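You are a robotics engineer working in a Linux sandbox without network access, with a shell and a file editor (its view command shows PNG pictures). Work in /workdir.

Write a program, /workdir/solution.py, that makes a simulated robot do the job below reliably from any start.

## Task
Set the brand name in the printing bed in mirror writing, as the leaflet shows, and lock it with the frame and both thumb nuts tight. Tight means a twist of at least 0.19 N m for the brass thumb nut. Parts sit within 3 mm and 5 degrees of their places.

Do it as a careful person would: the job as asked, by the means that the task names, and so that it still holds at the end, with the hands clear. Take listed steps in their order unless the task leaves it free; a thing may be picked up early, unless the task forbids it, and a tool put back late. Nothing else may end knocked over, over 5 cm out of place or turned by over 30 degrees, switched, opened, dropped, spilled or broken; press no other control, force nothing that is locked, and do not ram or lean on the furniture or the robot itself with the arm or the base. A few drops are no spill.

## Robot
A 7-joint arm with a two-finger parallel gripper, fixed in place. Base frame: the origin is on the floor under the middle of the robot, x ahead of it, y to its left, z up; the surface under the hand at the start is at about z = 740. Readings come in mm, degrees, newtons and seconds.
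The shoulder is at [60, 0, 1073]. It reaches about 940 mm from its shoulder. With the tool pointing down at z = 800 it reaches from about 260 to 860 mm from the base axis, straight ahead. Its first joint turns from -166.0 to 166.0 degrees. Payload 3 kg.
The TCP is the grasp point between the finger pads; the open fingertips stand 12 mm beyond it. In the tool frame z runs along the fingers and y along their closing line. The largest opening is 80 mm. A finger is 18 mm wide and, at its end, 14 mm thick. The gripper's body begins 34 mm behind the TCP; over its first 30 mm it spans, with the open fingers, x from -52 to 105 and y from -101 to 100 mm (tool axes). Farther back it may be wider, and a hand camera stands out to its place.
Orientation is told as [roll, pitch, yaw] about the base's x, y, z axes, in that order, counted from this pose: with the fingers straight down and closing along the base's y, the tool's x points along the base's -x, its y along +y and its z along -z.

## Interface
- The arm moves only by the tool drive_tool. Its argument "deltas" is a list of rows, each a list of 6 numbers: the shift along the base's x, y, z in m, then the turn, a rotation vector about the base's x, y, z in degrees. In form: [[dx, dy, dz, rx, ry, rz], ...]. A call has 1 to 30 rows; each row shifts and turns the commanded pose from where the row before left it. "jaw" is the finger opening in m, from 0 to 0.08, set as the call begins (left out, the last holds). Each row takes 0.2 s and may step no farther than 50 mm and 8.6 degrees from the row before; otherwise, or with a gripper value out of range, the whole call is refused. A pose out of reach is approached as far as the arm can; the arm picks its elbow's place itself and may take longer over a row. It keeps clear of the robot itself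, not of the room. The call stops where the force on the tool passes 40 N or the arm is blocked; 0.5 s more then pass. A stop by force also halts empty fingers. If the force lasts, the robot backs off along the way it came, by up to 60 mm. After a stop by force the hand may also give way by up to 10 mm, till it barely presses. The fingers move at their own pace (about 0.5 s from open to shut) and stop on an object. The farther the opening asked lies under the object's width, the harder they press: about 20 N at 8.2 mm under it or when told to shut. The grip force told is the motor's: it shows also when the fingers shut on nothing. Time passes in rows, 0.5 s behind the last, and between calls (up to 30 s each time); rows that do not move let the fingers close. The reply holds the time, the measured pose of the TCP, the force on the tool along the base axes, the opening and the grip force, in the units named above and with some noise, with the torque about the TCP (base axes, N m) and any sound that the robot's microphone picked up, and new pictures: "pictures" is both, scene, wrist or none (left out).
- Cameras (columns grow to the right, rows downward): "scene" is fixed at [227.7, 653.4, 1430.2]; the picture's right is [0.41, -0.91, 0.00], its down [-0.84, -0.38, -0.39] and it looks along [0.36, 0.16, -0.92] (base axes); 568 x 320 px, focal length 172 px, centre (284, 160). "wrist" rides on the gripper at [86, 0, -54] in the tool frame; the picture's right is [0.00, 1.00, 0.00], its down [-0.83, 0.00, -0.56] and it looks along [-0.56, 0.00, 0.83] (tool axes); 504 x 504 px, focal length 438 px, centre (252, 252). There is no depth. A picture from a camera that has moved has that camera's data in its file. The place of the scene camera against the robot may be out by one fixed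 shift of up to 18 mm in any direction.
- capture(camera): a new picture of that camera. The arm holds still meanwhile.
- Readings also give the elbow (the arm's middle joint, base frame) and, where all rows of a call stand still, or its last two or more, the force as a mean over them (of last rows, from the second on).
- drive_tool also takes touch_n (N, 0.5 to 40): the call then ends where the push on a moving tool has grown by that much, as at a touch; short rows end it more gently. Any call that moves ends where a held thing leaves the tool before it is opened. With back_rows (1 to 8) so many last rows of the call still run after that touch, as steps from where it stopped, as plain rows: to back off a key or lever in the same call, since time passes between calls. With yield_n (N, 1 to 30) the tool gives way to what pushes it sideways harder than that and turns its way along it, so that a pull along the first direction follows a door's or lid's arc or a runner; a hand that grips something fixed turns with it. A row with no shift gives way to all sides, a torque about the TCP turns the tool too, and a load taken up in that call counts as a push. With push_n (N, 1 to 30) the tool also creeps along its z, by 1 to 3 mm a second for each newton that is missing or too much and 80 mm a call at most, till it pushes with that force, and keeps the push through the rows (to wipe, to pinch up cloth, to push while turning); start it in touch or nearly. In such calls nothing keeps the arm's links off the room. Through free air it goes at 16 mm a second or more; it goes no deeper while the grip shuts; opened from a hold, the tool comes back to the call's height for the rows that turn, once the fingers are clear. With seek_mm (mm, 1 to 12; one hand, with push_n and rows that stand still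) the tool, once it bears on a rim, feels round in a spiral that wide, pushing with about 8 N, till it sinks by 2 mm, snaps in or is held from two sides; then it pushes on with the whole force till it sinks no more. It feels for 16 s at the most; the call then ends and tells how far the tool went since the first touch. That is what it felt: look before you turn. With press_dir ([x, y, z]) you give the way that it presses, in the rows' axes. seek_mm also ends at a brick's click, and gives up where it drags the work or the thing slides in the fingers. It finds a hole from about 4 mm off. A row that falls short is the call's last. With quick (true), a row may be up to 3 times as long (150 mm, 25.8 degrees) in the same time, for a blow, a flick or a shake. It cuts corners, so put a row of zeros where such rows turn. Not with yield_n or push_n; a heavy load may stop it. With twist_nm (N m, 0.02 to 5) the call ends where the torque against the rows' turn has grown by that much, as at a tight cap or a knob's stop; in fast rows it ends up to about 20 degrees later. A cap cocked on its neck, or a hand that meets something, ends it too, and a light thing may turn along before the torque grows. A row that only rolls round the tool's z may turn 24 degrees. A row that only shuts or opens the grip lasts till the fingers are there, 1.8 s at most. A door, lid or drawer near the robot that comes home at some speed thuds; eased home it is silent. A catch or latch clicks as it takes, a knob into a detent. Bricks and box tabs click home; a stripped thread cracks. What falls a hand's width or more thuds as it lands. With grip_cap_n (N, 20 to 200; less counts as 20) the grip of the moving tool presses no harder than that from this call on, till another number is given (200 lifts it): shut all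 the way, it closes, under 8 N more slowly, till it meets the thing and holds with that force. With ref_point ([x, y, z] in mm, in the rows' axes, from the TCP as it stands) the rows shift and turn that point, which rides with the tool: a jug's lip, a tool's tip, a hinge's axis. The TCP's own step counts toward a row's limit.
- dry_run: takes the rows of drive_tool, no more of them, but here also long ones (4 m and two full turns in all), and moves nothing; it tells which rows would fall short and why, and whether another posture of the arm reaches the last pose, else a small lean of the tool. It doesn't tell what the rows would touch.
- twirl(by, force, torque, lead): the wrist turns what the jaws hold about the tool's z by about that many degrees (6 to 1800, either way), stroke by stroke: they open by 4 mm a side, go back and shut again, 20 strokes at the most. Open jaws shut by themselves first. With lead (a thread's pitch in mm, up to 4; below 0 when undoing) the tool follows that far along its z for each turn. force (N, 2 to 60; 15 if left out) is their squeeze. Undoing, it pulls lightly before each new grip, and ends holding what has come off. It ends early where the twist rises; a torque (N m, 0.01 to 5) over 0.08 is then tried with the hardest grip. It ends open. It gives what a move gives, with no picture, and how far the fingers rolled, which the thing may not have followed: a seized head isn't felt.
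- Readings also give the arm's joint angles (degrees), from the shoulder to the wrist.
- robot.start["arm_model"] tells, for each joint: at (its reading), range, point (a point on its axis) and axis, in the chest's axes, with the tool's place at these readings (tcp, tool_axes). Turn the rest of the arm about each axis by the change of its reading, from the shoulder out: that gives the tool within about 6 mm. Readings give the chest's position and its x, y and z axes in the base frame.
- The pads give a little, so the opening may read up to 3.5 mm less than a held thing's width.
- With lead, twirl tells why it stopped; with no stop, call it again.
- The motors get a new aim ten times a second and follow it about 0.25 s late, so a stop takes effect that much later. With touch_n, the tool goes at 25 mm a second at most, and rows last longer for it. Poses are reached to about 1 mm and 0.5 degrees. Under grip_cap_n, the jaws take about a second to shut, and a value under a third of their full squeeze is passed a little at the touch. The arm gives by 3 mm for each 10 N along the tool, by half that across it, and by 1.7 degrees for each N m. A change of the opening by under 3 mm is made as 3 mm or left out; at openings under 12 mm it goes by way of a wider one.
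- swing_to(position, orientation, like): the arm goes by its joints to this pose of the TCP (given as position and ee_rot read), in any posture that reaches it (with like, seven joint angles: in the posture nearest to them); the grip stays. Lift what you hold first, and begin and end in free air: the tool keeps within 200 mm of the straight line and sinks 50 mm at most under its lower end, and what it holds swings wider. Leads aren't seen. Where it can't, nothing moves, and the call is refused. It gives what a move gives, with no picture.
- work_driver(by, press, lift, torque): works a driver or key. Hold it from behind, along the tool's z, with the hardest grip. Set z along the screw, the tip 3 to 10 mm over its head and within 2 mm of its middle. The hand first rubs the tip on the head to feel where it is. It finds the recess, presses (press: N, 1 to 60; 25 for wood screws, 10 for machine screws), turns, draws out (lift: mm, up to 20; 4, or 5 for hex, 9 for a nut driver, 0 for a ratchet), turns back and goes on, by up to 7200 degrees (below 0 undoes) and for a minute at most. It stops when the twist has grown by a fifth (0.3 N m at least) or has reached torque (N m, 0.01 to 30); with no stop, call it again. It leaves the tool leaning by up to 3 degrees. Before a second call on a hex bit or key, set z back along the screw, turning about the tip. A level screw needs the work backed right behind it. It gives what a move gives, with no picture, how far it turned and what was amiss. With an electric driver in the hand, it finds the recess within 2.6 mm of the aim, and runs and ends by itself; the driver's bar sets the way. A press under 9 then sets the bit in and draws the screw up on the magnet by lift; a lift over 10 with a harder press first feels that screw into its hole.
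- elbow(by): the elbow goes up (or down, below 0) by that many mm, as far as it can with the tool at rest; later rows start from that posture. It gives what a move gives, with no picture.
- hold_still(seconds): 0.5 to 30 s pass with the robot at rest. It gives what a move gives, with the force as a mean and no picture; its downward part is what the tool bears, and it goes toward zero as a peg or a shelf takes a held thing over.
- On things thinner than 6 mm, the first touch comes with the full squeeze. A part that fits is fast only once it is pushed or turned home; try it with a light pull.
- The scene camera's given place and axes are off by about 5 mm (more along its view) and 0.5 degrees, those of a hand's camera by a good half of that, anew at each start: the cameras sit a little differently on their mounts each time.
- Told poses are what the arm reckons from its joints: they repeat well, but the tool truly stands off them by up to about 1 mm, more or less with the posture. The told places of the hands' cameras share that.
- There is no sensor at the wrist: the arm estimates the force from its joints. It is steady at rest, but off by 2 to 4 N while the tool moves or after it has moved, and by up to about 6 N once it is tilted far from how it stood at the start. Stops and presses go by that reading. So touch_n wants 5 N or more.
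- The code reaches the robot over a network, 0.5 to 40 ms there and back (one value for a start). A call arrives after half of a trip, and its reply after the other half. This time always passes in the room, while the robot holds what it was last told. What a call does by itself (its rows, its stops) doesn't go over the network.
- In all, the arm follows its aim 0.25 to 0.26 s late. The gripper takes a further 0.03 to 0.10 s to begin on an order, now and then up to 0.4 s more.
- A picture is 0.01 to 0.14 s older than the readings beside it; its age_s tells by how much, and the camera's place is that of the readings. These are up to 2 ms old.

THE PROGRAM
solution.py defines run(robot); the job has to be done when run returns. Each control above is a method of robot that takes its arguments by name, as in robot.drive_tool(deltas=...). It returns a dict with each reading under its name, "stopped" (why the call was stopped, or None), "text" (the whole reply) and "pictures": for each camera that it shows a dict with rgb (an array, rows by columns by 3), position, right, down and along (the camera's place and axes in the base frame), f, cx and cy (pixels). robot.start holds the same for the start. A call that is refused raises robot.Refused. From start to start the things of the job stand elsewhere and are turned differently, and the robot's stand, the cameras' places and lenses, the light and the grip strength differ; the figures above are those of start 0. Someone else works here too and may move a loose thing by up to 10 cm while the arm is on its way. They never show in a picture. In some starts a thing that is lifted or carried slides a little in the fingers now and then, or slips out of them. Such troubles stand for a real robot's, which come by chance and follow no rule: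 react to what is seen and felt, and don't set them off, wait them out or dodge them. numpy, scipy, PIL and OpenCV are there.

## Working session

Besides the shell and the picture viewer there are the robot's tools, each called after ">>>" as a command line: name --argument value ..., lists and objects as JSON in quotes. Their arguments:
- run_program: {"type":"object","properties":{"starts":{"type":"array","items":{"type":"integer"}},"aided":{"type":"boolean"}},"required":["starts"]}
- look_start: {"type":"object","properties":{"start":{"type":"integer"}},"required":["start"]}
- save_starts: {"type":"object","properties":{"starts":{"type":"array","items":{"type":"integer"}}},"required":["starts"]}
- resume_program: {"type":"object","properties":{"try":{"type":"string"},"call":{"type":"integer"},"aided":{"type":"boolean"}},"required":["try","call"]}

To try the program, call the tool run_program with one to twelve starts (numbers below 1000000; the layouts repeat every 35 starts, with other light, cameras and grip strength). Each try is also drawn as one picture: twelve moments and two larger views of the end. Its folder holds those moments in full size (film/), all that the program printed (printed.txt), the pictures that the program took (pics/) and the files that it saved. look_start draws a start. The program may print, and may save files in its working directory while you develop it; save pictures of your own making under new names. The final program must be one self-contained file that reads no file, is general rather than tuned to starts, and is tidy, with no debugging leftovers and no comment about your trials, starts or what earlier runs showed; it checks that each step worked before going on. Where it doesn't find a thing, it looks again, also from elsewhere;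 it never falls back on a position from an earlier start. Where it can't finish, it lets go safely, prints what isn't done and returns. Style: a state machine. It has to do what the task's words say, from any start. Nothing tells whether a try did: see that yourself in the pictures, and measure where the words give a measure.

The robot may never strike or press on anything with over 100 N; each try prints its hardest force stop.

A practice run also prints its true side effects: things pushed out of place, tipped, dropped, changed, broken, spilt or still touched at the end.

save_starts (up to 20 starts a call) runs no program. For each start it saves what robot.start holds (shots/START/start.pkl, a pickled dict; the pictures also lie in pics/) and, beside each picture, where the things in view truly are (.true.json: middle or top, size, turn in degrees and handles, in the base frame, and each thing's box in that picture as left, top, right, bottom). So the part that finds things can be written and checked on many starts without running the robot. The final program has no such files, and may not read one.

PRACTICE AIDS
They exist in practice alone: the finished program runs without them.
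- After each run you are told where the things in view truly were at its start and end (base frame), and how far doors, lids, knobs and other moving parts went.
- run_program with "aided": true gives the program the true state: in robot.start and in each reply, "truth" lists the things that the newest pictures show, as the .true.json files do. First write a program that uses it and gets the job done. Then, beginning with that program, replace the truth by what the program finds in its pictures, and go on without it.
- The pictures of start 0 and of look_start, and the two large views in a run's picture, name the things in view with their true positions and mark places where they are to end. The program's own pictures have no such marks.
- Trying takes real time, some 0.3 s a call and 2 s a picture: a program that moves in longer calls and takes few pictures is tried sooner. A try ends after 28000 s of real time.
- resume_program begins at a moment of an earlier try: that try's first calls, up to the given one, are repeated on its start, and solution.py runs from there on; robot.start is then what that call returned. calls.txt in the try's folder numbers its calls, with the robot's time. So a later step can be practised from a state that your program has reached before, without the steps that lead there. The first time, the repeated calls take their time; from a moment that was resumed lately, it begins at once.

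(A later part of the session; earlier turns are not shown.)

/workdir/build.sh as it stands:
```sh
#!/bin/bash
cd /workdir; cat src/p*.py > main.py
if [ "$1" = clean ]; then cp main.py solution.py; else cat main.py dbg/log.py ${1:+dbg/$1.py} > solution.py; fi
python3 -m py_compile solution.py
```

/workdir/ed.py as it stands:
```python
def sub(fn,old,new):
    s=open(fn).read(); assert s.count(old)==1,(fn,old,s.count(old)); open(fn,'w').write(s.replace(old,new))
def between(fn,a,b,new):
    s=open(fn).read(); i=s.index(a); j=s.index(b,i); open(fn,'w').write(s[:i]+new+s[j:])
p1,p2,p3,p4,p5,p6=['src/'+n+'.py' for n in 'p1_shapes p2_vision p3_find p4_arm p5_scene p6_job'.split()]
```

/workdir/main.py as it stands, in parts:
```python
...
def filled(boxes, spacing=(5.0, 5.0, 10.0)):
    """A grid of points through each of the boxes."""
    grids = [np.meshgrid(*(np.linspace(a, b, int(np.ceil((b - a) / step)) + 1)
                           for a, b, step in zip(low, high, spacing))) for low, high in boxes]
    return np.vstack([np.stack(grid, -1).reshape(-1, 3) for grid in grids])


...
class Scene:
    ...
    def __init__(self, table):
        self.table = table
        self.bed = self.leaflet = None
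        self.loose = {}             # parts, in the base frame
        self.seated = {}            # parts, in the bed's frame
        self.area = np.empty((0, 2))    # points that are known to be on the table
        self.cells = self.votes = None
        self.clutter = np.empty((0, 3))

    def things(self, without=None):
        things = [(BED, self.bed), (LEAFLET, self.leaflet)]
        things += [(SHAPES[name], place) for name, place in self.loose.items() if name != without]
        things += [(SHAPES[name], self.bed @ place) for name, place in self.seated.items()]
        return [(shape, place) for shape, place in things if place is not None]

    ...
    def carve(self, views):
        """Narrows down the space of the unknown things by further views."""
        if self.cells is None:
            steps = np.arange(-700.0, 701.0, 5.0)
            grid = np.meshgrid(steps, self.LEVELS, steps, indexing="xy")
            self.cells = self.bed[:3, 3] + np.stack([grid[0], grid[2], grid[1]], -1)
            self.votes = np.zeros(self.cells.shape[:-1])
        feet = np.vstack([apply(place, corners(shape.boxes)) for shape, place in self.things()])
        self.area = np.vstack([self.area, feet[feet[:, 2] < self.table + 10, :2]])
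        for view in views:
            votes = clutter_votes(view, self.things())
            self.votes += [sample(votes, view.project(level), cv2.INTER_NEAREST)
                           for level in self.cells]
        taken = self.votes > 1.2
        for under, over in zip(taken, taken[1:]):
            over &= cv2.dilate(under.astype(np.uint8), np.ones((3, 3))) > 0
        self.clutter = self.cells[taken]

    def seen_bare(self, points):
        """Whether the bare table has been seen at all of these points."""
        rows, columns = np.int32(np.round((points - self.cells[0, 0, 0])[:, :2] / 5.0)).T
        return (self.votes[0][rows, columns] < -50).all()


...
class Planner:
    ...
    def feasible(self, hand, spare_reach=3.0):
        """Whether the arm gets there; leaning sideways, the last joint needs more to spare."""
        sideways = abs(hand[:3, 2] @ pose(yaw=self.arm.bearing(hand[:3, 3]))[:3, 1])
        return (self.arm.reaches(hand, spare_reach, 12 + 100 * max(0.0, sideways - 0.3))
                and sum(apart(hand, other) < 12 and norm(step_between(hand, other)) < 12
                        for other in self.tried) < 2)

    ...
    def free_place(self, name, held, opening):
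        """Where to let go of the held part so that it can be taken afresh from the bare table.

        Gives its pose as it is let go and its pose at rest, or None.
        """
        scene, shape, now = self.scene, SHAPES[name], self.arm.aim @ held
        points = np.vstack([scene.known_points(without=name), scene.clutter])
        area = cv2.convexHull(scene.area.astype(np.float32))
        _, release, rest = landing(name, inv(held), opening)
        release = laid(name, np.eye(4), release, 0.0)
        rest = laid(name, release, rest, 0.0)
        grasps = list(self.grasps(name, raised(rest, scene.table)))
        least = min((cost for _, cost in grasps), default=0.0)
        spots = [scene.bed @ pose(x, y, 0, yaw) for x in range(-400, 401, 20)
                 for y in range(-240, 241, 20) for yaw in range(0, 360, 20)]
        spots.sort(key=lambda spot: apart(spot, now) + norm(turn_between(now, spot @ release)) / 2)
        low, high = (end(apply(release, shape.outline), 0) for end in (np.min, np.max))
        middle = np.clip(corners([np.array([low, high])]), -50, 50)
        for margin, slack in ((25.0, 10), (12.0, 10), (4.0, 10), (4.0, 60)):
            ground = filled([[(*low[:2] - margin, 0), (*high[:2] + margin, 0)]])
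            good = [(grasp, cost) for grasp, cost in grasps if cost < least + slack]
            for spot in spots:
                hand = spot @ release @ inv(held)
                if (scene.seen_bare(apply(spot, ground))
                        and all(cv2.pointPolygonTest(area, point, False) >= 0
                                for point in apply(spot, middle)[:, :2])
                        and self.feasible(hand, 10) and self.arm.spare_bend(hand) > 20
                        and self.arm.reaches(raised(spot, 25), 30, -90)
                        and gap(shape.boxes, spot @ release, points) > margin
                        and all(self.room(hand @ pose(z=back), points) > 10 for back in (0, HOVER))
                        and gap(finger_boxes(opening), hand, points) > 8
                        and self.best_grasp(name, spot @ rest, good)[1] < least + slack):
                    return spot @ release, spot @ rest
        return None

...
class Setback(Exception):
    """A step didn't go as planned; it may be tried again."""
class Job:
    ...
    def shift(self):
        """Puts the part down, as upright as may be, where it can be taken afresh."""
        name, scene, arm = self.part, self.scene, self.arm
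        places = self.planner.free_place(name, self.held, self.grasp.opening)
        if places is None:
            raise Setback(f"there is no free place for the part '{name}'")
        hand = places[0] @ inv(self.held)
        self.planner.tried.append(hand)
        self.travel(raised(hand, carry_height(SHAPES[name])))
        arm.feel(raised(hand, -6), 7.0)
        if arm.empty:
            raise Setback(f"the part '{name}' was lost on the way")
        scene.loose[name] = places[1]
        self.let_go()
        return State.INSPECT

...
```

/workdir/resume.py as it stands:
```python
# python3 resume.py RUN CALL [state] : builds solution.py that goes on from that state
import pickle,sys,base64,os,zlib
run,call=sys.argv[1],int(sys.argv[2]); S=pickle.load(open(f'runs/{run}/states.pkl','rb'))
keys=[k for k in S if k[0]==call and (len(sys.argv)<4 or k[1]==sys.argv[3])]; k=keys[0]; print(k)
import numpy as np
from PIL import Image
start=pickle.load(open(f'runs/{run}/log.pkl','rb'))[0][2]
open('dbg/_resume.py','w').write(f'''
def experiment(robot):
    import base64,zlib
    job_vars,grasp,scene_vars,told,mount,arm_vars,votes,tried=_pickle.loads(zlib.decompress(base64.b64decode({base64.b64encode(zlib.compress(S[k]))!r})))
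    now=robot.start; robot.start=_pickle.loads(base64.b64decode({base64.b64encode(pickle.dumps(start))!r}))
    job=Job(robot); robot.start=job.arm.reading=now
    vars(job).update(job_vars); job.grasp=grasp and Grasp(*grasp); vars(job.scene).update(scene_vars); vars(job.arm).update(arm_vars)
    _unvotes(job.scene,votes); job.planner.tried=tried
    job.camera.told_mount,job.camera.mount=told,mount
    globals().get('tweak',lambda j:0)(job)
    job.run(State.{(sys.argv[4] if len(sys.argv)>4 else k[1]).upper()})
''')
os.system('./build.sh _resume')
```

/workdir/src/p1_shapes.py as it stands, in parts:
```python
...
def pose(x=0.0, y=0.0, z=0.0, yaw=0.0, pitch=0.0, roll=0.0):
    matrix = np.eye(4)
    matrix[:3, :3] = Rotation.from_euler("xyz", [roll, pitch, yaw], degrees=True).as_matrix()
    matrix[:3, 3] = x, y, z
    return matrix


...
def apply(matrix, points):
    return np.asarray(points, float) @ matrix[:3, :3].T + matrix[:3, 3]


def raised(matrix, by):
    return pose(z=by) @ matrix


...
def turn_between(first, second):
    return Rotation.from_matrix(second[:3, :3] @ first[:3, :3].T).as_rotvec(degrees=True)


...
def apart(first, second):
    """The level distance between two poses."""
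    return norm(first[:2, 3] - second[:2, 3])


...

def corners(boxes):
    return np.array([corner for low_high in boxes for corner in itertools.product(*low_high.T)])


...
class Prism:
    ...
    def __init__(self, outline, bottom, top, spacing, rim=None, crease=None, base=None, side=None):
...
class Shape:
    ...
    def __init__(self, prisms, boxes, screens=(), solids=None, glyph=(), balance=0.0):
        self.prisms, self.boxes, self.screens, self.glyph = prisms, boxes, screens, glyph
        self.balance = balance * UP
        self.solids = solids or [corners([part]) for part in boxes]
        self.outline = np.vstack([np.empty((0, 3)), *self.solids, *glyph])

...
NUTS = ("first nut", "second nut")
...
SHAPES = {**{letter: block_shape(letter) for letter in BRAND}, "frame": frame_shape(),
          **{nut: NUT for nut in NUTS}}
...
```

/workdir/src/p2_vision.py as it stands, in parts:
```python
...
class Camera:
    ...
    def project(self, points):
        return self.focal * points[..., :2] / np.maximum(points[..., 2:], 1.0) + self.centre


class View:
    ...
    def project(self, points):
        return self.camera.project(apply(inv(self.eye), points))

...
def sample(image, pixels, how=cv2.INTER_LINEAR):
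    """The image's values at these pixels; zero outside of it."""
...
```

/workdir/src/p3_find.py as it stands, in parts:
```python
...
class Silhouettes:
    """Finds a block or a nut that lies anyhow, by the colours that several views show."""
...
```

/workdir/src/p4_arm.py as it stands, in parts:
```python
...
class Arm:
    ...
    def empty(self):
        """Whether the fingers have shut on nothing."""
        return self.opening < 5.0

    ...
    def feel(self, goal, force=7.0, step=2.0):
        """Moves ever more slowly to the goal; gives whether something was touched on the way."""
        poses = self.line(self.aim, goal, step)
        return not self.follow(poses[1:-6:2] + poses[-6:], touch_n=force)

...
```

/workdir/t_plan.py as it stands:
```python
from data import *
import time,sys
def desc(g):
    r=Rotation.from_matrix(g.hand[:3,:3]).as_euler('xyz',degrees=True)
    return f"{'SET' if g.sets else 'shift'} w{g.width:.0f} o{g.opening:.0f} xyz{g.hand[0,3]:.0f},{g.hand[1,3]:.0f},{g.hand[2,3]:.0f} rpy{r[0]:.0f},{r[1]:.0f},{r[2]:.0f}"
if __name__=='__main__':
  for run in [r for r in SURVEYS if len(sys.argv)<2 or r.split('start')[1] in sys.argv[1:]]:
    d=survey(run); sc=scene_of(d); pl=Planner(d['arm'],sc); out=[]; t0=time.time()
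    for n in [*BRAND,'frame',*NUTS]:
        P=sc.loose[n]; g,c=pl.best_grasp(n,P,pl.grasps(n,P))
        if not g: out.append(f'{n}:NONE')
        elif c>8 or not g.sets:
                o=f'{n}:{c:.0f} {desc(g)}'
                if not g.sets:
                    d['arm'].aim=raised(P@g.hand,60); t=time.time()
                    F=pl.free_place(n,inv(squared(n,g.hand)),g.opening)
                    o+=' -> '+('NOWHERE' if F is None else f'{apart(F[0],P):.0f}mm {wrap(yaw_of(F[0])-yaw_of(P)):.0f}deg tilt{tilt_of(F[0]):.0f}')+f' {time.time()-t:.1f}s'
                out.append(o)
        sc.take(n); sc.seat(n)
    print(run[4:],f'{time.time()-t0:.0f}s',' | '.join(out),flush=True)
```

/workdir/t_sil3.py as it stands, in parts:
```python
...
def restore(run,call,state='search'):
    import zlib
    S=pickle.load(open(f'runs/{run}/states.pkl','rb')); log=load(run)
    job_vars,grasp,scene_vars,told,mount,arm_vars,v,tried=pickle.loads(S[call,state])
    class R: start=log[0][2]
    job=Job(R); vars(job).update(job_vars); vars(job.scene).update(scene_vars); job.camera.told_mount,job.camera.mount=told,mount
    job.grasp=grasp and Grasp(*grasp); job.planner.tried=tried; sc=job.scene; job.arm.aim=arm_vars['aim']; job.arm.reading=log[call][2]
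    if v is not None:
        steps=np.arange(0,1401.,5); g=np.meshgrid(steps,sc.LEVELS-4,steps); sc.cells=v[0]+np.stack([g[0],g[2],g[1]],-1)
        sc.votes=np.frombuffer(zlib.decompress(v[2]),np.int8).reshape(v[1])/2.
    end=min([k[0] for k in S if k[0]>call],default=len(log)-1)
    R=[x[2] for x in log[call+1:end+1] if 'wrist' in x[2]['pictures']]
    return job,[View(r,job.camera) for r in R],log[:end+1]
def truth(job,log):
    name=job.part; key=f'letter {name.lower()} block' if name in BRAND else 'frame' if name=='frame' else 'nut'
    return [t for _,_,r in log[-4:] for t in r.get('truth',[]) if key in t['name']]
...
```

View /workdir/v/a.png

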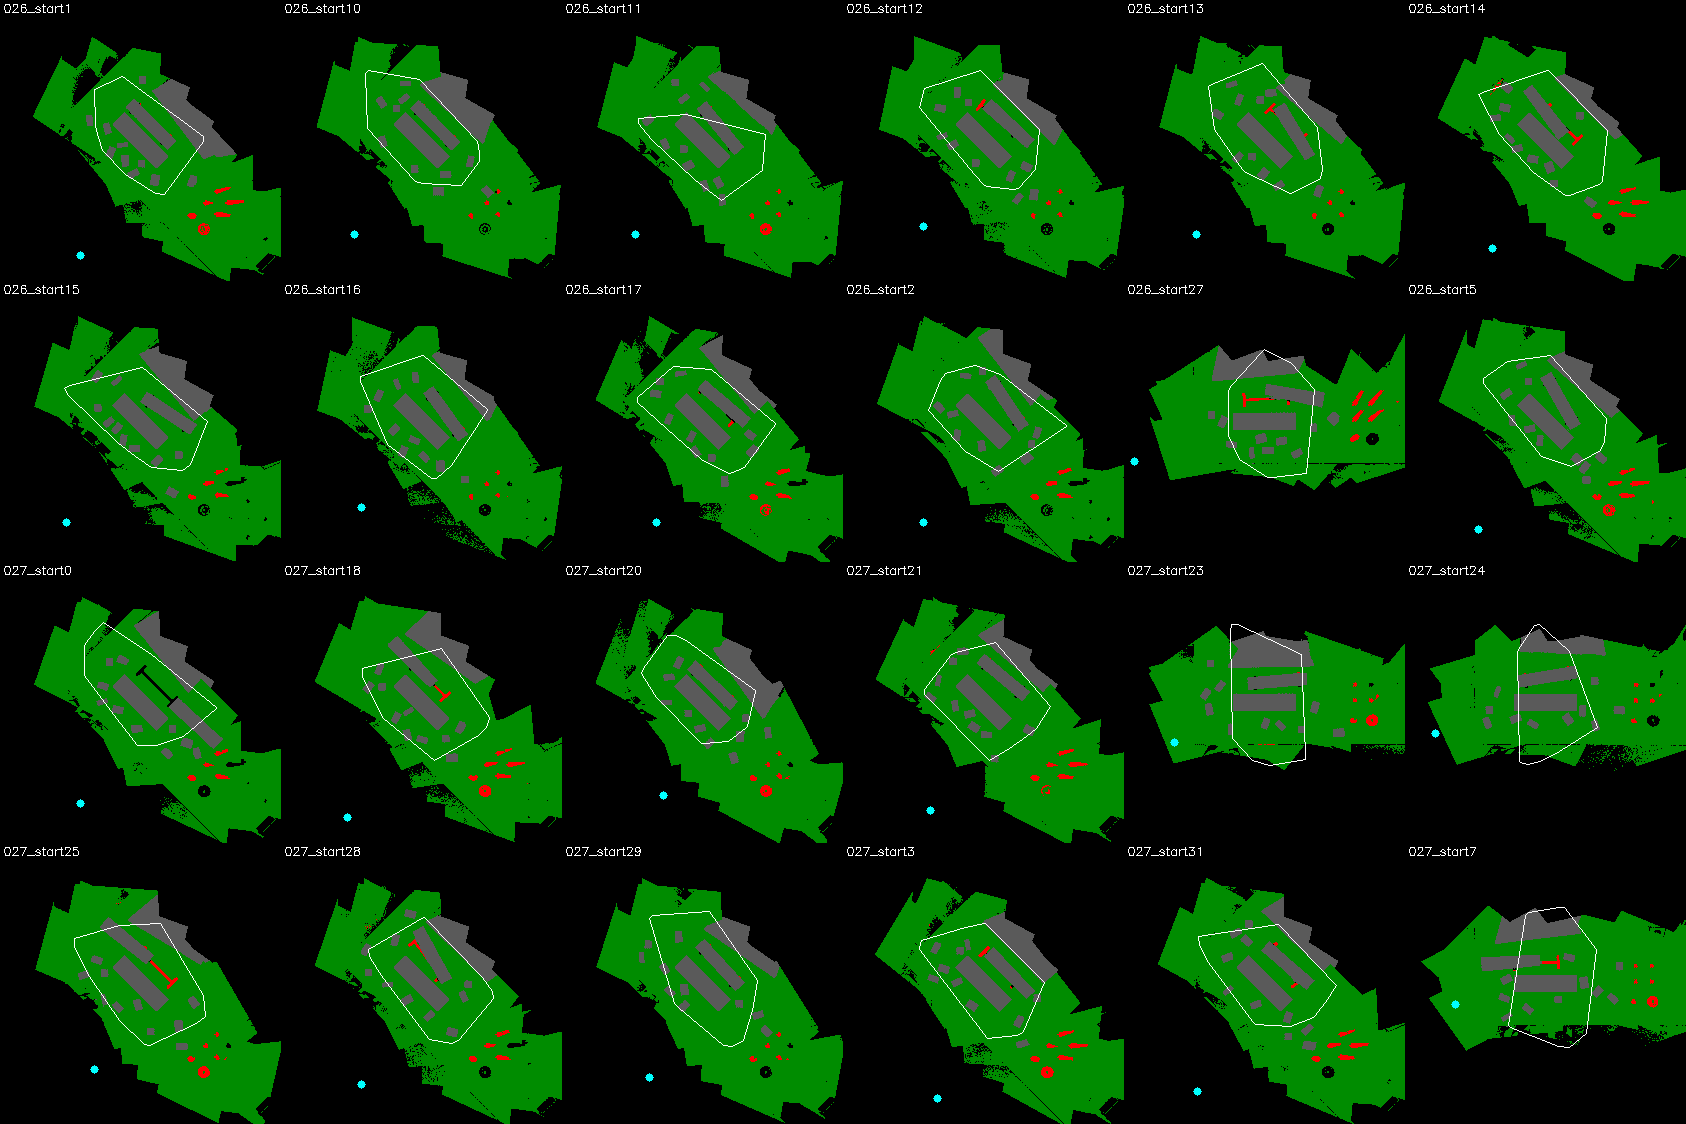

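```bash
cd /workdir && cat > e3.py <<'EOF'
from ed import *
sub(p5,'''        self.area = np.empty((0, 2))    # points that are known to be on the table
''','''        self.feet = np.empty((0, 3))    # points where things have stood on the table
''')
sub(p5,'''        self.area = np.vstack([self.area, feet[feet[:, 2] < self.table + 10, :2]])
''','''        self.feet = np.vstack([self.feet, feet[feet[:, 2] < self.table + 10]])
''')
sub(p5,'''        area = cv2.convexHull(scene.area.astype(np.float32))
''','')
between(p5,'''        spots = [scene.bed @ pose(x, y, 0, yaw) for x in range(-400''','''                        and self.feasible(hand, 10)''','''        low, high = bounds(apply(release, shape.outline))
        first, last = bounds(apply(inv(scene.bed), scene.feet))
        inset = min(high[0] - low[0], 100.0) / 2 + 10
        spots = [scene.bed @ pose(x, y, 0, yaw) for x in np.arange(first[0] + inset, last[0] - inset, 20)
                 for y in np.arange(first[1] + inset, last[1] - inset, 20) for yaw in range(0, 360, 20)]
        spots.sort(key=lambda spot: apart(spot, now) + norm(turn_between(now, spot @ release)) / 2)
        for margin, slack in ((25.0, 10), (12.0, 10), (4.0, 10), (4.0, 60)):
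            ground = filled([[(*low[:2] - margin, 0), (*high[:2] + margin, 0)]])
            good = [(grasp, cost) for grasp, cost in grasps if cost < least + slack]
            for spot in spots:
                hand = spot @ release @ inv(held)
                if (scene.seen_bare(apply(spot, ground))
''')
sub(p1,'''def corners(boxes):''','''def bounds(points):
    return np.array([np.min(points, 0), np.max(points, 0)])


def corners(boxes):''')
sub(p5,'''        rows, columns = np.int32(np.round((points - self.cells[0, 0, 0])[:, :2] / 5.0)).T
        return (self.votes[0][rows, columns] < -50).all()''','''        return (sample(self.votes[0], (points - self.cells[0, 0, 0])[:, 1::-1] / 5.0,
                       cv2.INTER_NEAREST) < -50).all()''')
sub(p6,'''        arm.feel(raised(hand, -6), 7.0)
        if arm.empty:
            raise Setback(f"the part '{name}' was lost on the way")
''','''        if not arm.feel(raised(hand, -15), 7.0) or arm.empty:
            raise Setback(f"the part '{name}' wasn't put down")
''')
EOF
grep -n "stop: touch" -B3 runs/026_start27/say.txt | grep -A3 SHIFT | head -20; sed -n '/def feel/,/def jiggle/p' src/p4_arm.py
```

```text
91-[172] SHIFT T t=374
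92:[174]     stop: touch [625.5, 399.2, 767.2] [1.9, -0.6, 0.9] 35.1 
--
100-[186] SET T t=411
--
110-[201] SHIFT frame t=450
111:[203]     stop: touch [587.3, 221.6, 753.9] [0.5, 0.0, -0.8] 53.6 
--
122-[208] LOCATE frame t=475
    def feel(self, goal, force=7.0, step=2.0):
        """Moves ever more slowly to the goal; gives whether something was touched on the way."""
        poses = self.line(self.aim, goal, step)
        return not self.follow(poses[1:-6:2] + poses[-6:], touch_n=force)

    def jiggle(self, sway, force):
```

```bash
cd /workdir && sed -i 's/if not arm.feel(raised(hand, -15), 7.0) or arm.empty:/if not any(arm.feel(raised(hand, -depth)) for depth in (6, 20)) or arm.empty:/' e3.py && python3 e3.py && ./build.sh && cat > fix_state.py <<'EOF'
def upgrade(sv):
    import numpy as np
    if 'area' in sv: a=sv.pop('area'); sv['feet']=np.c_[a,np.full(len(a),sv['table'])]
    return sv
EOF
python3 - <<'EOF'
from ed import *
sub('t_sil3.py',"vars(job.scene).update(scene_vars);","vars(job.scene).update(__import__('fix_state').upgrade(scene_vars));")
sub('resume.py',"import numpy as np\n","import numpy as np, fix_state\n_s=list(pickle.loads(S[k])); _s[2]=fix_state.upgrade(_s[2]); S[k]=pickle.dumps(tuple(_s))\n")
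EOF
OMP_NUM_THREADS=1 timeout 570 python3 t_right.py 0 27 33 4 2>&1
```

```text
start0 I up[1. 0. 0.] r475:  [c66 t0 -> t0 lean0 rest90] [c42 t23 -> t54 lean14 rest0] SET 3s
start0 I up[-1.  0.  0.] r676:  [c68 t0 -> t0 lean0 rest90] [c40 t23 -> t54 lean14 rest0] SET 3s
start0 I up[ 0.   1.  -0.2] r729:  [c60 t20 -> t55 lean28 rest0] SET 3s
start0 I up[ 0.  -1.  -0.2] r526:  [c49 t20 -> t55 lean28 rest0] SET 2s
start0 I up[-0. -0. -1.] r548:  [c77 t7 -> t54 lean16 rest102] [c49 t20 -> t55 lean28 rest0] SET 4s
start0 M up[ 0.   1.  -0.2] r724:  [c55 t12 -> t54 lean36 rest0] SET 2s
start0 M up[-0. -0. -1.] r721:  [c88 t15 -> t55 lean8 rest102] [c47 t20 -> t55 lean28 rest0] SET 4s
start0 L up[1. 0. 0.] r732:  [c68 t0 -> t0 lean0 rest90] [c43 t15 -> t53 lean22 rest0] SET 4s
start0 L up[ 0.   1.  -0.2] r681:  [c45 t27 -> t53 lean22 rest0] SET 2s
start0 L up[-0. -0. -1.] r731:  [c74 t15 -> t55 lean8 rest102] [c48 t20 -> t55 lean28 rest0] SET 4s
start0 first up[1. 0. 0.] r729:  [c65 t0 -> t46 lean44 rest0] SET 3s
start0 first up[-0. -0. -1.] r741:  [c121 t0 -> t0 lean0 rest180] [c96 t22 -> t48 lean20 rest90] [c50 t22 -> t44 lean24 rest0] SET 10s
start27 I up[1. 0. 0.] r757:  [c68 t0 -> t0 lean0 rest90] [c41 t23 -> t54 lean14 rest0] SET 3s
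start27 I up[-1.  0.  0.] r802:  [c91 t0 -> t0 lean0 rest90] [c41 t23 -> t54 lean14 rest0] SET 3s
start27 I up[ 0.   1.  -0.2] r819:  [c66 t3 -> t3 lean0 rest102] [c48 t20 -> t55 lean28 rest0] SET 4s
start27 I up[ 0.  -1.  -0.2] r817:  [c61 t5 -> t54 lean44 rest0] SET 2s
start27 I up[-0. -0. -1.] r800:  [c81 t15 -> t55 lean8 rest102] [c43 t27 -> t53 lean22 rest0] SET 4s
start27 M up[1. 0. 0.] r829:  [c62 t15 -> t35 lean40 rest0] SET 2s
start27 M up[ 0.   1.  -0.2] r595:  [c50 t20 -> t55 lean28 rest0] SET 2s
start27 M up[ 0.  -1.  -0.2] r842:  [c68 t3 -> t3 lean0 rest102] [c48 t20 -> t55 lean28 rest0] SET 4s
start27 M up[-0. -0. -1.] r806:  [c87 t38 -> t34 lean6 rest102] [c43 t27 -> t53 lean22 rest0] SET 5s
start27 L up[ 0.  -1.  -0.2] r843:  [c43 t27 -> t53 lean22 rest0] SET 2s
start27 first up[1. 0. 0.] r750:  [c61 t7 -> t45 lean38 rest0] SET 2s
start27 first up[-0. -0. -1.] r836:  [c125 t22 -> t48 lean20 rest90] [c55 t27 -> t46 lean22 rest0] SET 6s
start33 I up[1. 0. 0.] r690:  [c98 t0 -> t0 lean0 rest90] [c41 t23 -> t54 lean14 rest0] SET 3s
start33 I up[-1.  0.  0.] r676:  [c66 t22 -> t54 lean14 rest0] SET 2s
start33 I up[ 0.   1.  -0.2] r699:  [c66 t5 -> t54 lean44 rest0] SET 2s
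start33 I up[ 0.  -1.  -0.2] r562:  [c53 t42 -> t32 lean28 rest0] SET 2s
start33 I up[-0. -0. -1.] r717:  [c78 t15 -> t55 lean8 rest102] [c48 t20 -> t55 lean28 rest0] SET 4s
start33 M up[ 0.  -1.  -0.2] r720:  [c48 t20 -> t55 lean28 rest0] SET 3s
start33 L up[-1.  0.  0.] r501:  [c47 t7 -> t55 lean28 rest0] SET 2s
start33 first up[1. 0. 0.] r489:  [c65 t0 -> t46 lean44 rest0] SET 2s
start33 first up[-0. -0. -1.] r675:  [c105 t22 -> t48 lean20 rest90] [c57 t15 -> t45 lean30 rest0] SET 5s
start4 I up[1. 0. 0.] r514:  [c68 t0 -> t0 lean0 rest90] [c40 t23 -> t54 lean14 rest0] SET 3s
start4 I up[-1.  0.  0.] r699:  [c135 t8 -> t8 lean0 rest90] [c40 t23 -> t54 lean14 rest0] SET 4s
start4 I up[ 0.   1.  -0.2] r664:  [c43 t27 -> t53 lean22 rest0] SET 2s
start4 I up[ 0.  -1.  -0.2] r575:  [c54 t12 -> t54 lean36 rest0] SET 2s
start4 I up[-0. -0. -1.] r584:  [c71 t15 -> t55 lean8 rest102] [c48 t20 -> t55 lean28 rest0] SET 3s
start4 M up[1. 0. 0.] r594:  [c45 t7 -> t55 lean28 rest0] SET 2s
start4 M up[-1.  0.  0.] r498:  [c58 t22 -> t38 lean30 rest0] SET 2s
start4 M up[ 0.   1.  -0.2] r554:  [c47 t20 -> t55 lean28 rest0] SET 2s
start4 M up[ 0.  -1.  -0.2] r510:  [c47 t20 -> t55 lean28 rest0] SET 2s
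start4 L up[ 0.   1.  -0.2] r534:  [c48 t20 -> t55 lean28 rest0] SET 2s
start4 first up[1. 0. 0.] r574:  [c65 t0 -> t46 lean44 rest0] SET 2s
start4 first up[-0. -0. -1.] r696:  [c154 t7 -> t8 lean0 rest180] [c96 t23 -> t48 lean20 rest90] [c50 t22 -> t46 lean22 rest0] SET 9s
```

```bash
cd /workdir && wc -l v/sil_old.txt && cut -c1-170 v/sil_old.txt; cat crop.py
```

```text
85 v/sil_old.txt
022_start19:59 A      seen tilt   0 err   0.6 dtilt    0   | like 0.78 tilt   1 err   1.2 dtilt    1    | [-237 -160   16] t0 3s
022_start27:49 A      seen tilt   0 err   1.1 dtilt    0   | like 0.97 tilt   2 err   1.3 dtilt    2    | [-11 -83  16] t0 2s
022_start27:78 R      seen tilt   0 err   0.8 dtilt    0   | like 0.97 tilt   3 err   1.2 dtilt    3    | [ -19 -102   16] t0 2s
022_start30:30 M      seen tilt   0 err   1.1 dtilt    0   | like 0.96 tilt   1 err   1.2 dtilt    1    | [-337  -12   15] t0 1s
022_start32:32 M                                           | like 0.59 tilt  89 err   0.6 dtilt   -1    | [-324  -75   15] t90 5s
022_start34:33 M      seen tilt   0 err   0.8 dtilt    0   | like 0.95 tilt   2 err   1.0 dtilt    2    | [-223 -103   16] t0 1s
022_start34:46 M      seen tilt   0 err   0.4 dtilt    0   | like 0.95 tilt   1 err   0.6 dtilt    1    | [-268 -176   16] t0 1s
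022_start9:76 R      seen tilt   0 err   0.7 dtilt    0   | like 1.00 tilt   1 err   1.3 dtilt    1    | [202  25  15] t0 1s
023_start25:358 second seen tilt   0 err   0.6 dtilt    0   | like 0.57 tilt 158 err   4.3 dtilt  158    | [-534  -94    9] t0 [131   0  34] t0 4s
023_start25:374 second seen tilt   0 err   0.7 dtilt    0   | None                                       | [-191 -113    7] t0 [131   0  34] t0 5s
023_start27:293 first  seen tilt   0 err   0.7 dtilt    0   | like 0.72 tilt 105 err   7.6 dtilt  105    | [-228   36    7] t0 [-535  -91    9] t0 4s
023_start7:33 M      seen tilt   0 err   0.7 dtilt    0   | like 0.92 tilt   2 err   1.7 dtilt    2    | [-218   68   16] t0 2s
023_start9:80 R      seen tilt   0 err   1.0 dtilt    0   | like 1.03 tilt   2 err   1.6 dtilt    2    | [224  86  15] t0 2s
026_start10:83 L      seen tilt   0 err   0.4 dtilt    0   | like 0.89 tilt   1 err   1.1 dtilt    1    | [182 135  16] t0 1s
026_start13:180 T      seen tilt   0 err   1.0 dtilt    0   | like 0.88 tilt   2 err   1.5 dtilt    2    | [ 101 -153   16] t0 1s
026_start15:46 M      seen tilt   0 err   1.5 dtilt    0   | like 0.85 tilt   1 err   1.3 dtilt    1    | [-270  -94   16] t0 5s
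026_start15:170 O      seen tilt   0 err   0.4 dtilt    0   | like 0.96 tilt   1 err   0.5 dtilt    1    | [231   0  16] t0 2s
026_start15:208 T      seen tilt   0 err   0.3 dtilt    0   | like 0.67 tilt   1 err   0.7 dtilt    1    | [ -67 -111   16] t0 4s
026_start17:197 T      seen tilt   0 err   0.7 dtilt    0   | like 0.74 tilt   3 err   1.1 dtilt    3    | [ -96 -109   16] t0 5s
027_start0:89 L                                           | None                                       | [ 105 -112   25] t50 5s
027_start0:104 L                                           | like 0.62 tilt  96 err 545.4 dtilt   46    | [ 105 -112   25] t50 1s
027_start0:115 L                                           | like 0.63 tilt 100 err 546.1 dtilt   50    | [ 105 -112   25] t50 1s
027_start0:126 L                                           | like 0.63 tilt  98 err 545.7 dtilt   48    | [ 105 -112   25] t50 1s
027_start0:137 L                                           | like 0.63 tilt 101 err 546.5 dtilt   51    | [ 105 -112   25] t50 1s
027_start0:148 L                                           | like 0.64 tilt  87 err 549.1 dtilt   37    | [ 105 -112   25] t50 1s
027_start0:158 L                                           | None                                       | [ 105 -112   25] t50 2s
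027_start0:172 L                                           | like 0.77 tilt  54 err   1.9 dtilt    4    | [ 105 -112   25] t50 3s
027_start0:262 O                                           | like 0.90 tilt  92 err   0.9 dtilt    2    | [-74 -32  33] t90 2s
027_start0:397 first                                       | like 0.74 tilt  93 err   0.7 dtilt    3    | [-206   19    6] t0 [226   7  12] t90 5s
027_start0:591 second                                      | None                                       | [-156  270   12] t90 [130   0  33] t0 5s
027_start0:619 second                                      | None                                       | [-156  270   12] t90 [130   0  33] t0 5s
027_start18:38 M                                           | like 1.05 tilt  13 err   1.0 dtilt   -1    | [72  1 32] t14 1s
027_start18:97 R                                           | like 0.99 tilt   1 err   1.3 dtilt    1    | [ 11 -28  37] t0 2s
027_start18:178 C                                           | like 0.82 tilt  90 err   1.1 dtilt    0    | [-265   -9   10] t90 4s
027_start18:318 first                                       | None                                       | [ 567  448 -734] t180 [-215  -42    6] t0 5s
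027_start18:336 first                                       | None                                       | [ 567  448 -734] t180 [-215  -42    6] t0 6s
027_start18:354 first                                       | None                                       | [ 567  448 -734] t180 [-215  -42    6] t0 5s
027_start18:372 first                                       | None                                       | [ 567  448 -734] t180 [-215  -42    6] t0 5s
027_start20:79 A                                           | like 0.94 tilt  15 err   0.5 dtilt    0    | [42  0 33] t15 2s
027_start20:168 I                                           | like 0.88 tilt  90 err   1.1 dtilt   -0    | [  89 -117    6] t90 2s
027_start20:189 I                                           | like 0.81 tilt  94 err   0.8 dtilt    4    | [  94 -118    6] t90 3s
027_start20:209 I                                           | like 0.81 tilt  95 err   1.1 dtilt    5    | [  90 -115    6] t90 2s
027_start20:230 I                                           | like 0.80 tilt  93 err   1.0 dtilt    3    | [  87 -115    6] t90 2s
027_start20:251 I                                           | like 0.80 tilt  93 err   0.6 dtilt    3    | [  88 -117    6] t90 2s
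027_start20:271 I                                           | like 0.80 tilt  88 err   1.3 dtilt   -2    | [  91 -116    6] t90 2s
027_start20:291 I                                           | like 0.79 tilt  90 err   1.1 dtilt    0    | [  91 -116    6] t90 2s
027_start20:312 I                                           | like 0.80 tilt  92 err   1.3 dtilt    2    | [  91 -117    6] t90 2s
027_start20:332 I                                           | like 0.81 tilt  90 err   0.3 dtilt   -0    | [  87 -118    6] t90 4s
027_start21:38 M                                           | None                                       | [69 12 37] t70 4s
027_start23:48 M                                           | like 1.06 tilt  14 err   0.8 dtilt   -0    | [65  1 32] t14 1s
027_start23:217 T                                           | like 0.82 tilt  91 err   1.1 dtilt    1    | [ -62 -155    9] t90 5s
027_start23:314 first  seen tilt   0 err   1.3 dtilt -180   | like 0.75 tilt 172 err   2.1 dtilt   -8    | [-186 -133    6] t0 [188   7   6] t180 5s
027_start23:328 first  seen tilt   0 err   1.8 dtilt -180   | like 0.80 tilt 176 err   1.6 dtilt   -4    | [-185 -132    6] t0 [228 -13   6] t180 5s
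027_start23:339 first  seen tilt   0 err   1.9 dtilt -180   | None                                       | [-185 -132    6] t0 [228 -13   6] t180 5s
027_start23:368 M      seen tilt   0 err  12.6 dtilt    0   | like 0.77 tilt   3 err   2.3 dtilt    3    | [76  0 27] t0 6s
027_start23:376 M      seen tilt   0 err  12.5 dtilt    0   | like 0.76 tilt   4 err   1.2 dtilt    4    | [76  0 27] t0 6s
027_start23:434 first  seen tilt   0 err   1.9 dtilt -180   | None                                       | [-185 -133    6] t0 [228 -13   6] t180 5s
027_start23:445 first  seen tilt   0 err   1.9 dtilt -180   | None                                       | [-186 -133    6] t0 [228 -14   6] t180 5s
027_start23:456 first  seen tilt   0 err   2.0 dtilt -180   | None                                       | [-186 -132    6] t0 [228 -13   6] t180 5s
027_start23:467 first  seen tilt   0 err   2.2 dtilt -180   | None                                       | [-185 -133    6] t0 [228 -13   6] t180 5s
027_start23:478 first  seen tilt   0 err   2.0 dtilt -180   | None                                       | [-186 -132    6] t0 [227 -13   6] t180 5s
027_start24:66 A                                           | like 0.97 tilt  88 err   2.3 dtilt    0    | [17 -2 29] t88 1s
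027_start24:195 C                                           | like 0.98 tilt  19 err   1.6 dtilt   -0    | [-73  -5  33] t19 2s
027_start24:348 first  seen tilt   0 err   1.8 dtilt    0   | None                                       | [169 -11   6] t0 5s
027_start24:526 second seen tilt   0 err   2.3 dtilt -180   | None                                       | [-184   17    6] t180 [132  -1  33] t0 5s
027_start24:594 second seen tilt   0 err   2.5 dtilt -180   | None                                       | [-221   45    6] t180 [131  -1  33] t0 5s
027_start25:116 I                                           | like 0.80 tilt 102 err   1.2 dtilt    0    | [-13 -78  20] t102 5s
027_start28:172 O                                           | like 0.87 tilt 146 err   0.4 dtilt    3    | [-19  63  21] t143 4s
027_start28:179 O                                           | like 0.85 tilt 144 err   0.6 dtilt    1    | [-19  63  21] t143 5s
027_start28:186 O                                           | like 0.86 tilt 142 err   1.1 dtilt   -1    | [-19  63  21] t143 2s
027_start28:207 O                                           | like 0.85 tilt 178 err   1.7 dtilt   -2    | [-21 -54  16] t180 2s
027_start28:230 O                                           | like 0.82 tilt  99 err   1.1 dtilt   -3    | [ -37 -111   20] t102 3s
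027_start28:346 first  seen tilt   0 err   0.5 dtilt    0   | None                                       | [-167  163    7] t0 [159 -47   7] t0 5s
027_start28:521 second seen tilt   0 err   0.6 dtilt    0   | None                                       | [-152   85    7] t0 [130   0  34] t0 5s
027_start29:58 A                                           | like 0.86 tilt 177 err   0.8 dtilt   -3    | [  17 -148   15] t180 1s
027_start29:79 A                                           | like 0.83 tilt 100 err   1.1 dtilt   -2    | [  -2 -137   19] t102 1s
027_start29:223 O                                           | like 0.94 tilt  90 err   0.3 dtilt    0    | [-93   7  33] t90 2s
027_start29:369 first  seen tilt   0 err   0.9 dtilt    0   | None                                       | [167 -11   6] t0 5s
027_start29:560 second seen tilt   0 err   0.7 dtilt    0   | None                                       | [-166   30    6] t0 [131   0  33] t0 5s
027_start3:68 A                                           | like 1.05 tilt   1 err   0.8 dtilt    1    | [ 1  1 38] t0 1s
027_start31:66 A                                           | like 1.06 tilt  13 err   0.9 dtilt   -2    | [30 -1 33] t15 1s
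027_start31:131 L                                           | None                                       | [57 -3 54] t90 4s
027_start7:35 M      seen tilt   0 err  13.2 dtilt    0   | like 1.04 tilt   2 err   1.3 dtilt    2    | [-54   2  28] t0 1s
027_start7:103 R                                           | like 0.81 tilt  92 err   2.0 dtilt    2    | [  53 -112   11] t90 5s
027_start7:116 R                                           | like 0.90 tilt  91 err   1.3 dtilt    1    | [ 132 -145   11] t90 1s
# crop.py RUN:calls:x,y,z(bed frame) ... : magnified crops about a point
from ov import *
ims=[]; R=int(os.environ.get('R',45))
for a in sys.argv[1:]:
    run,calls,p=a.split(':'); log,cam,bed=opened(run); P=apply(bed,[float(v) for v in p.split(',')])
    for i in map(int,calls.split(',')):
        v=View(log[i][2],cam); u=v.project(P); im=log[i][2]['pictures']['wrist']['rgb']
        im=cv2.getRectSubPix(im,(2*R,2*R),(float(u[0]),float(u[1]))); im=cv2.resize(im,(360,360),interpolation=cv2.INTER_CUBIC)[::-1,::-1].copy()
        cv2.putText(im,f'{run[-7:]}:{i}',(5,20),0,.6,(255,0,0),2); ims.append(im)
grid(ims,4)
```

```bash
cd /workdir && cat > t_kinds.py <<'EOF'
# t_kinds.py RUN:call ... : crops and colour kinds round the true part
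from t_sil3 import *
import warnings; warnings.simplefilter('ignore')
rows=[]; R=int(os.environ.get('R',36)); PAL=np.uint8([(40,40,40),(230,190,140),(255,0,0),(255,255,0),(0,0,160),(0,200,200)])
for a in sys.argv[1:]:
    run,call=a.split(':'); job,V,log=restore(run,int(call)); sc=job.scene; near=sc.loose.pop(job.part)[:3,3]
    t=min(truth(job,log),key=lambda t:norm(np.array(t['centre'])-near)+(500 if abs(t['centre'][2]-774)<1.5 and t['tilt']<2 and job.part in NUTS else 0))
    f=Silhouettes(V,SHAPES[job.part],sc) if 'scene' in Silhouettes.__init__.__code__.co_varnames else Silhouettes(V,SHAPES[job.part],sc.things(),sc.table)
    ims=[]
    for v,k in list(zip(V,f.kinds))[:4]:
        u=v.project(np.array(t['centre']))
        for im in (np.uint8(v.rgb),PAL[k]):
            ims.append(cv2.resize(cv2.getRectSubPix(im,(2*R,2*R),(float(round(u[0]))+.5,float(round(u[1]))+.5)),(200,200),interpolation=cv2.INTER_NEAREST)[::-1,::-1].copy())
    ims+=[ims[0]*0]*(8-len(ims)); cv2.putText(ims[0],a[4:]+' t%d'%t['tilt'],(2,14),0,.5,(0,0,255),1); rows.append(np.hstack(ims))
cv2.imwrite('v/a.png',np.vstack(rows)[:,:,::-1])
EOF
python3 t_kinds.py 027_start23:314 027_start23:339 027_start24:348 027_start24:526 027_start28:346 027_start29:369 027_start0:397
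```

```text
(no output)
```

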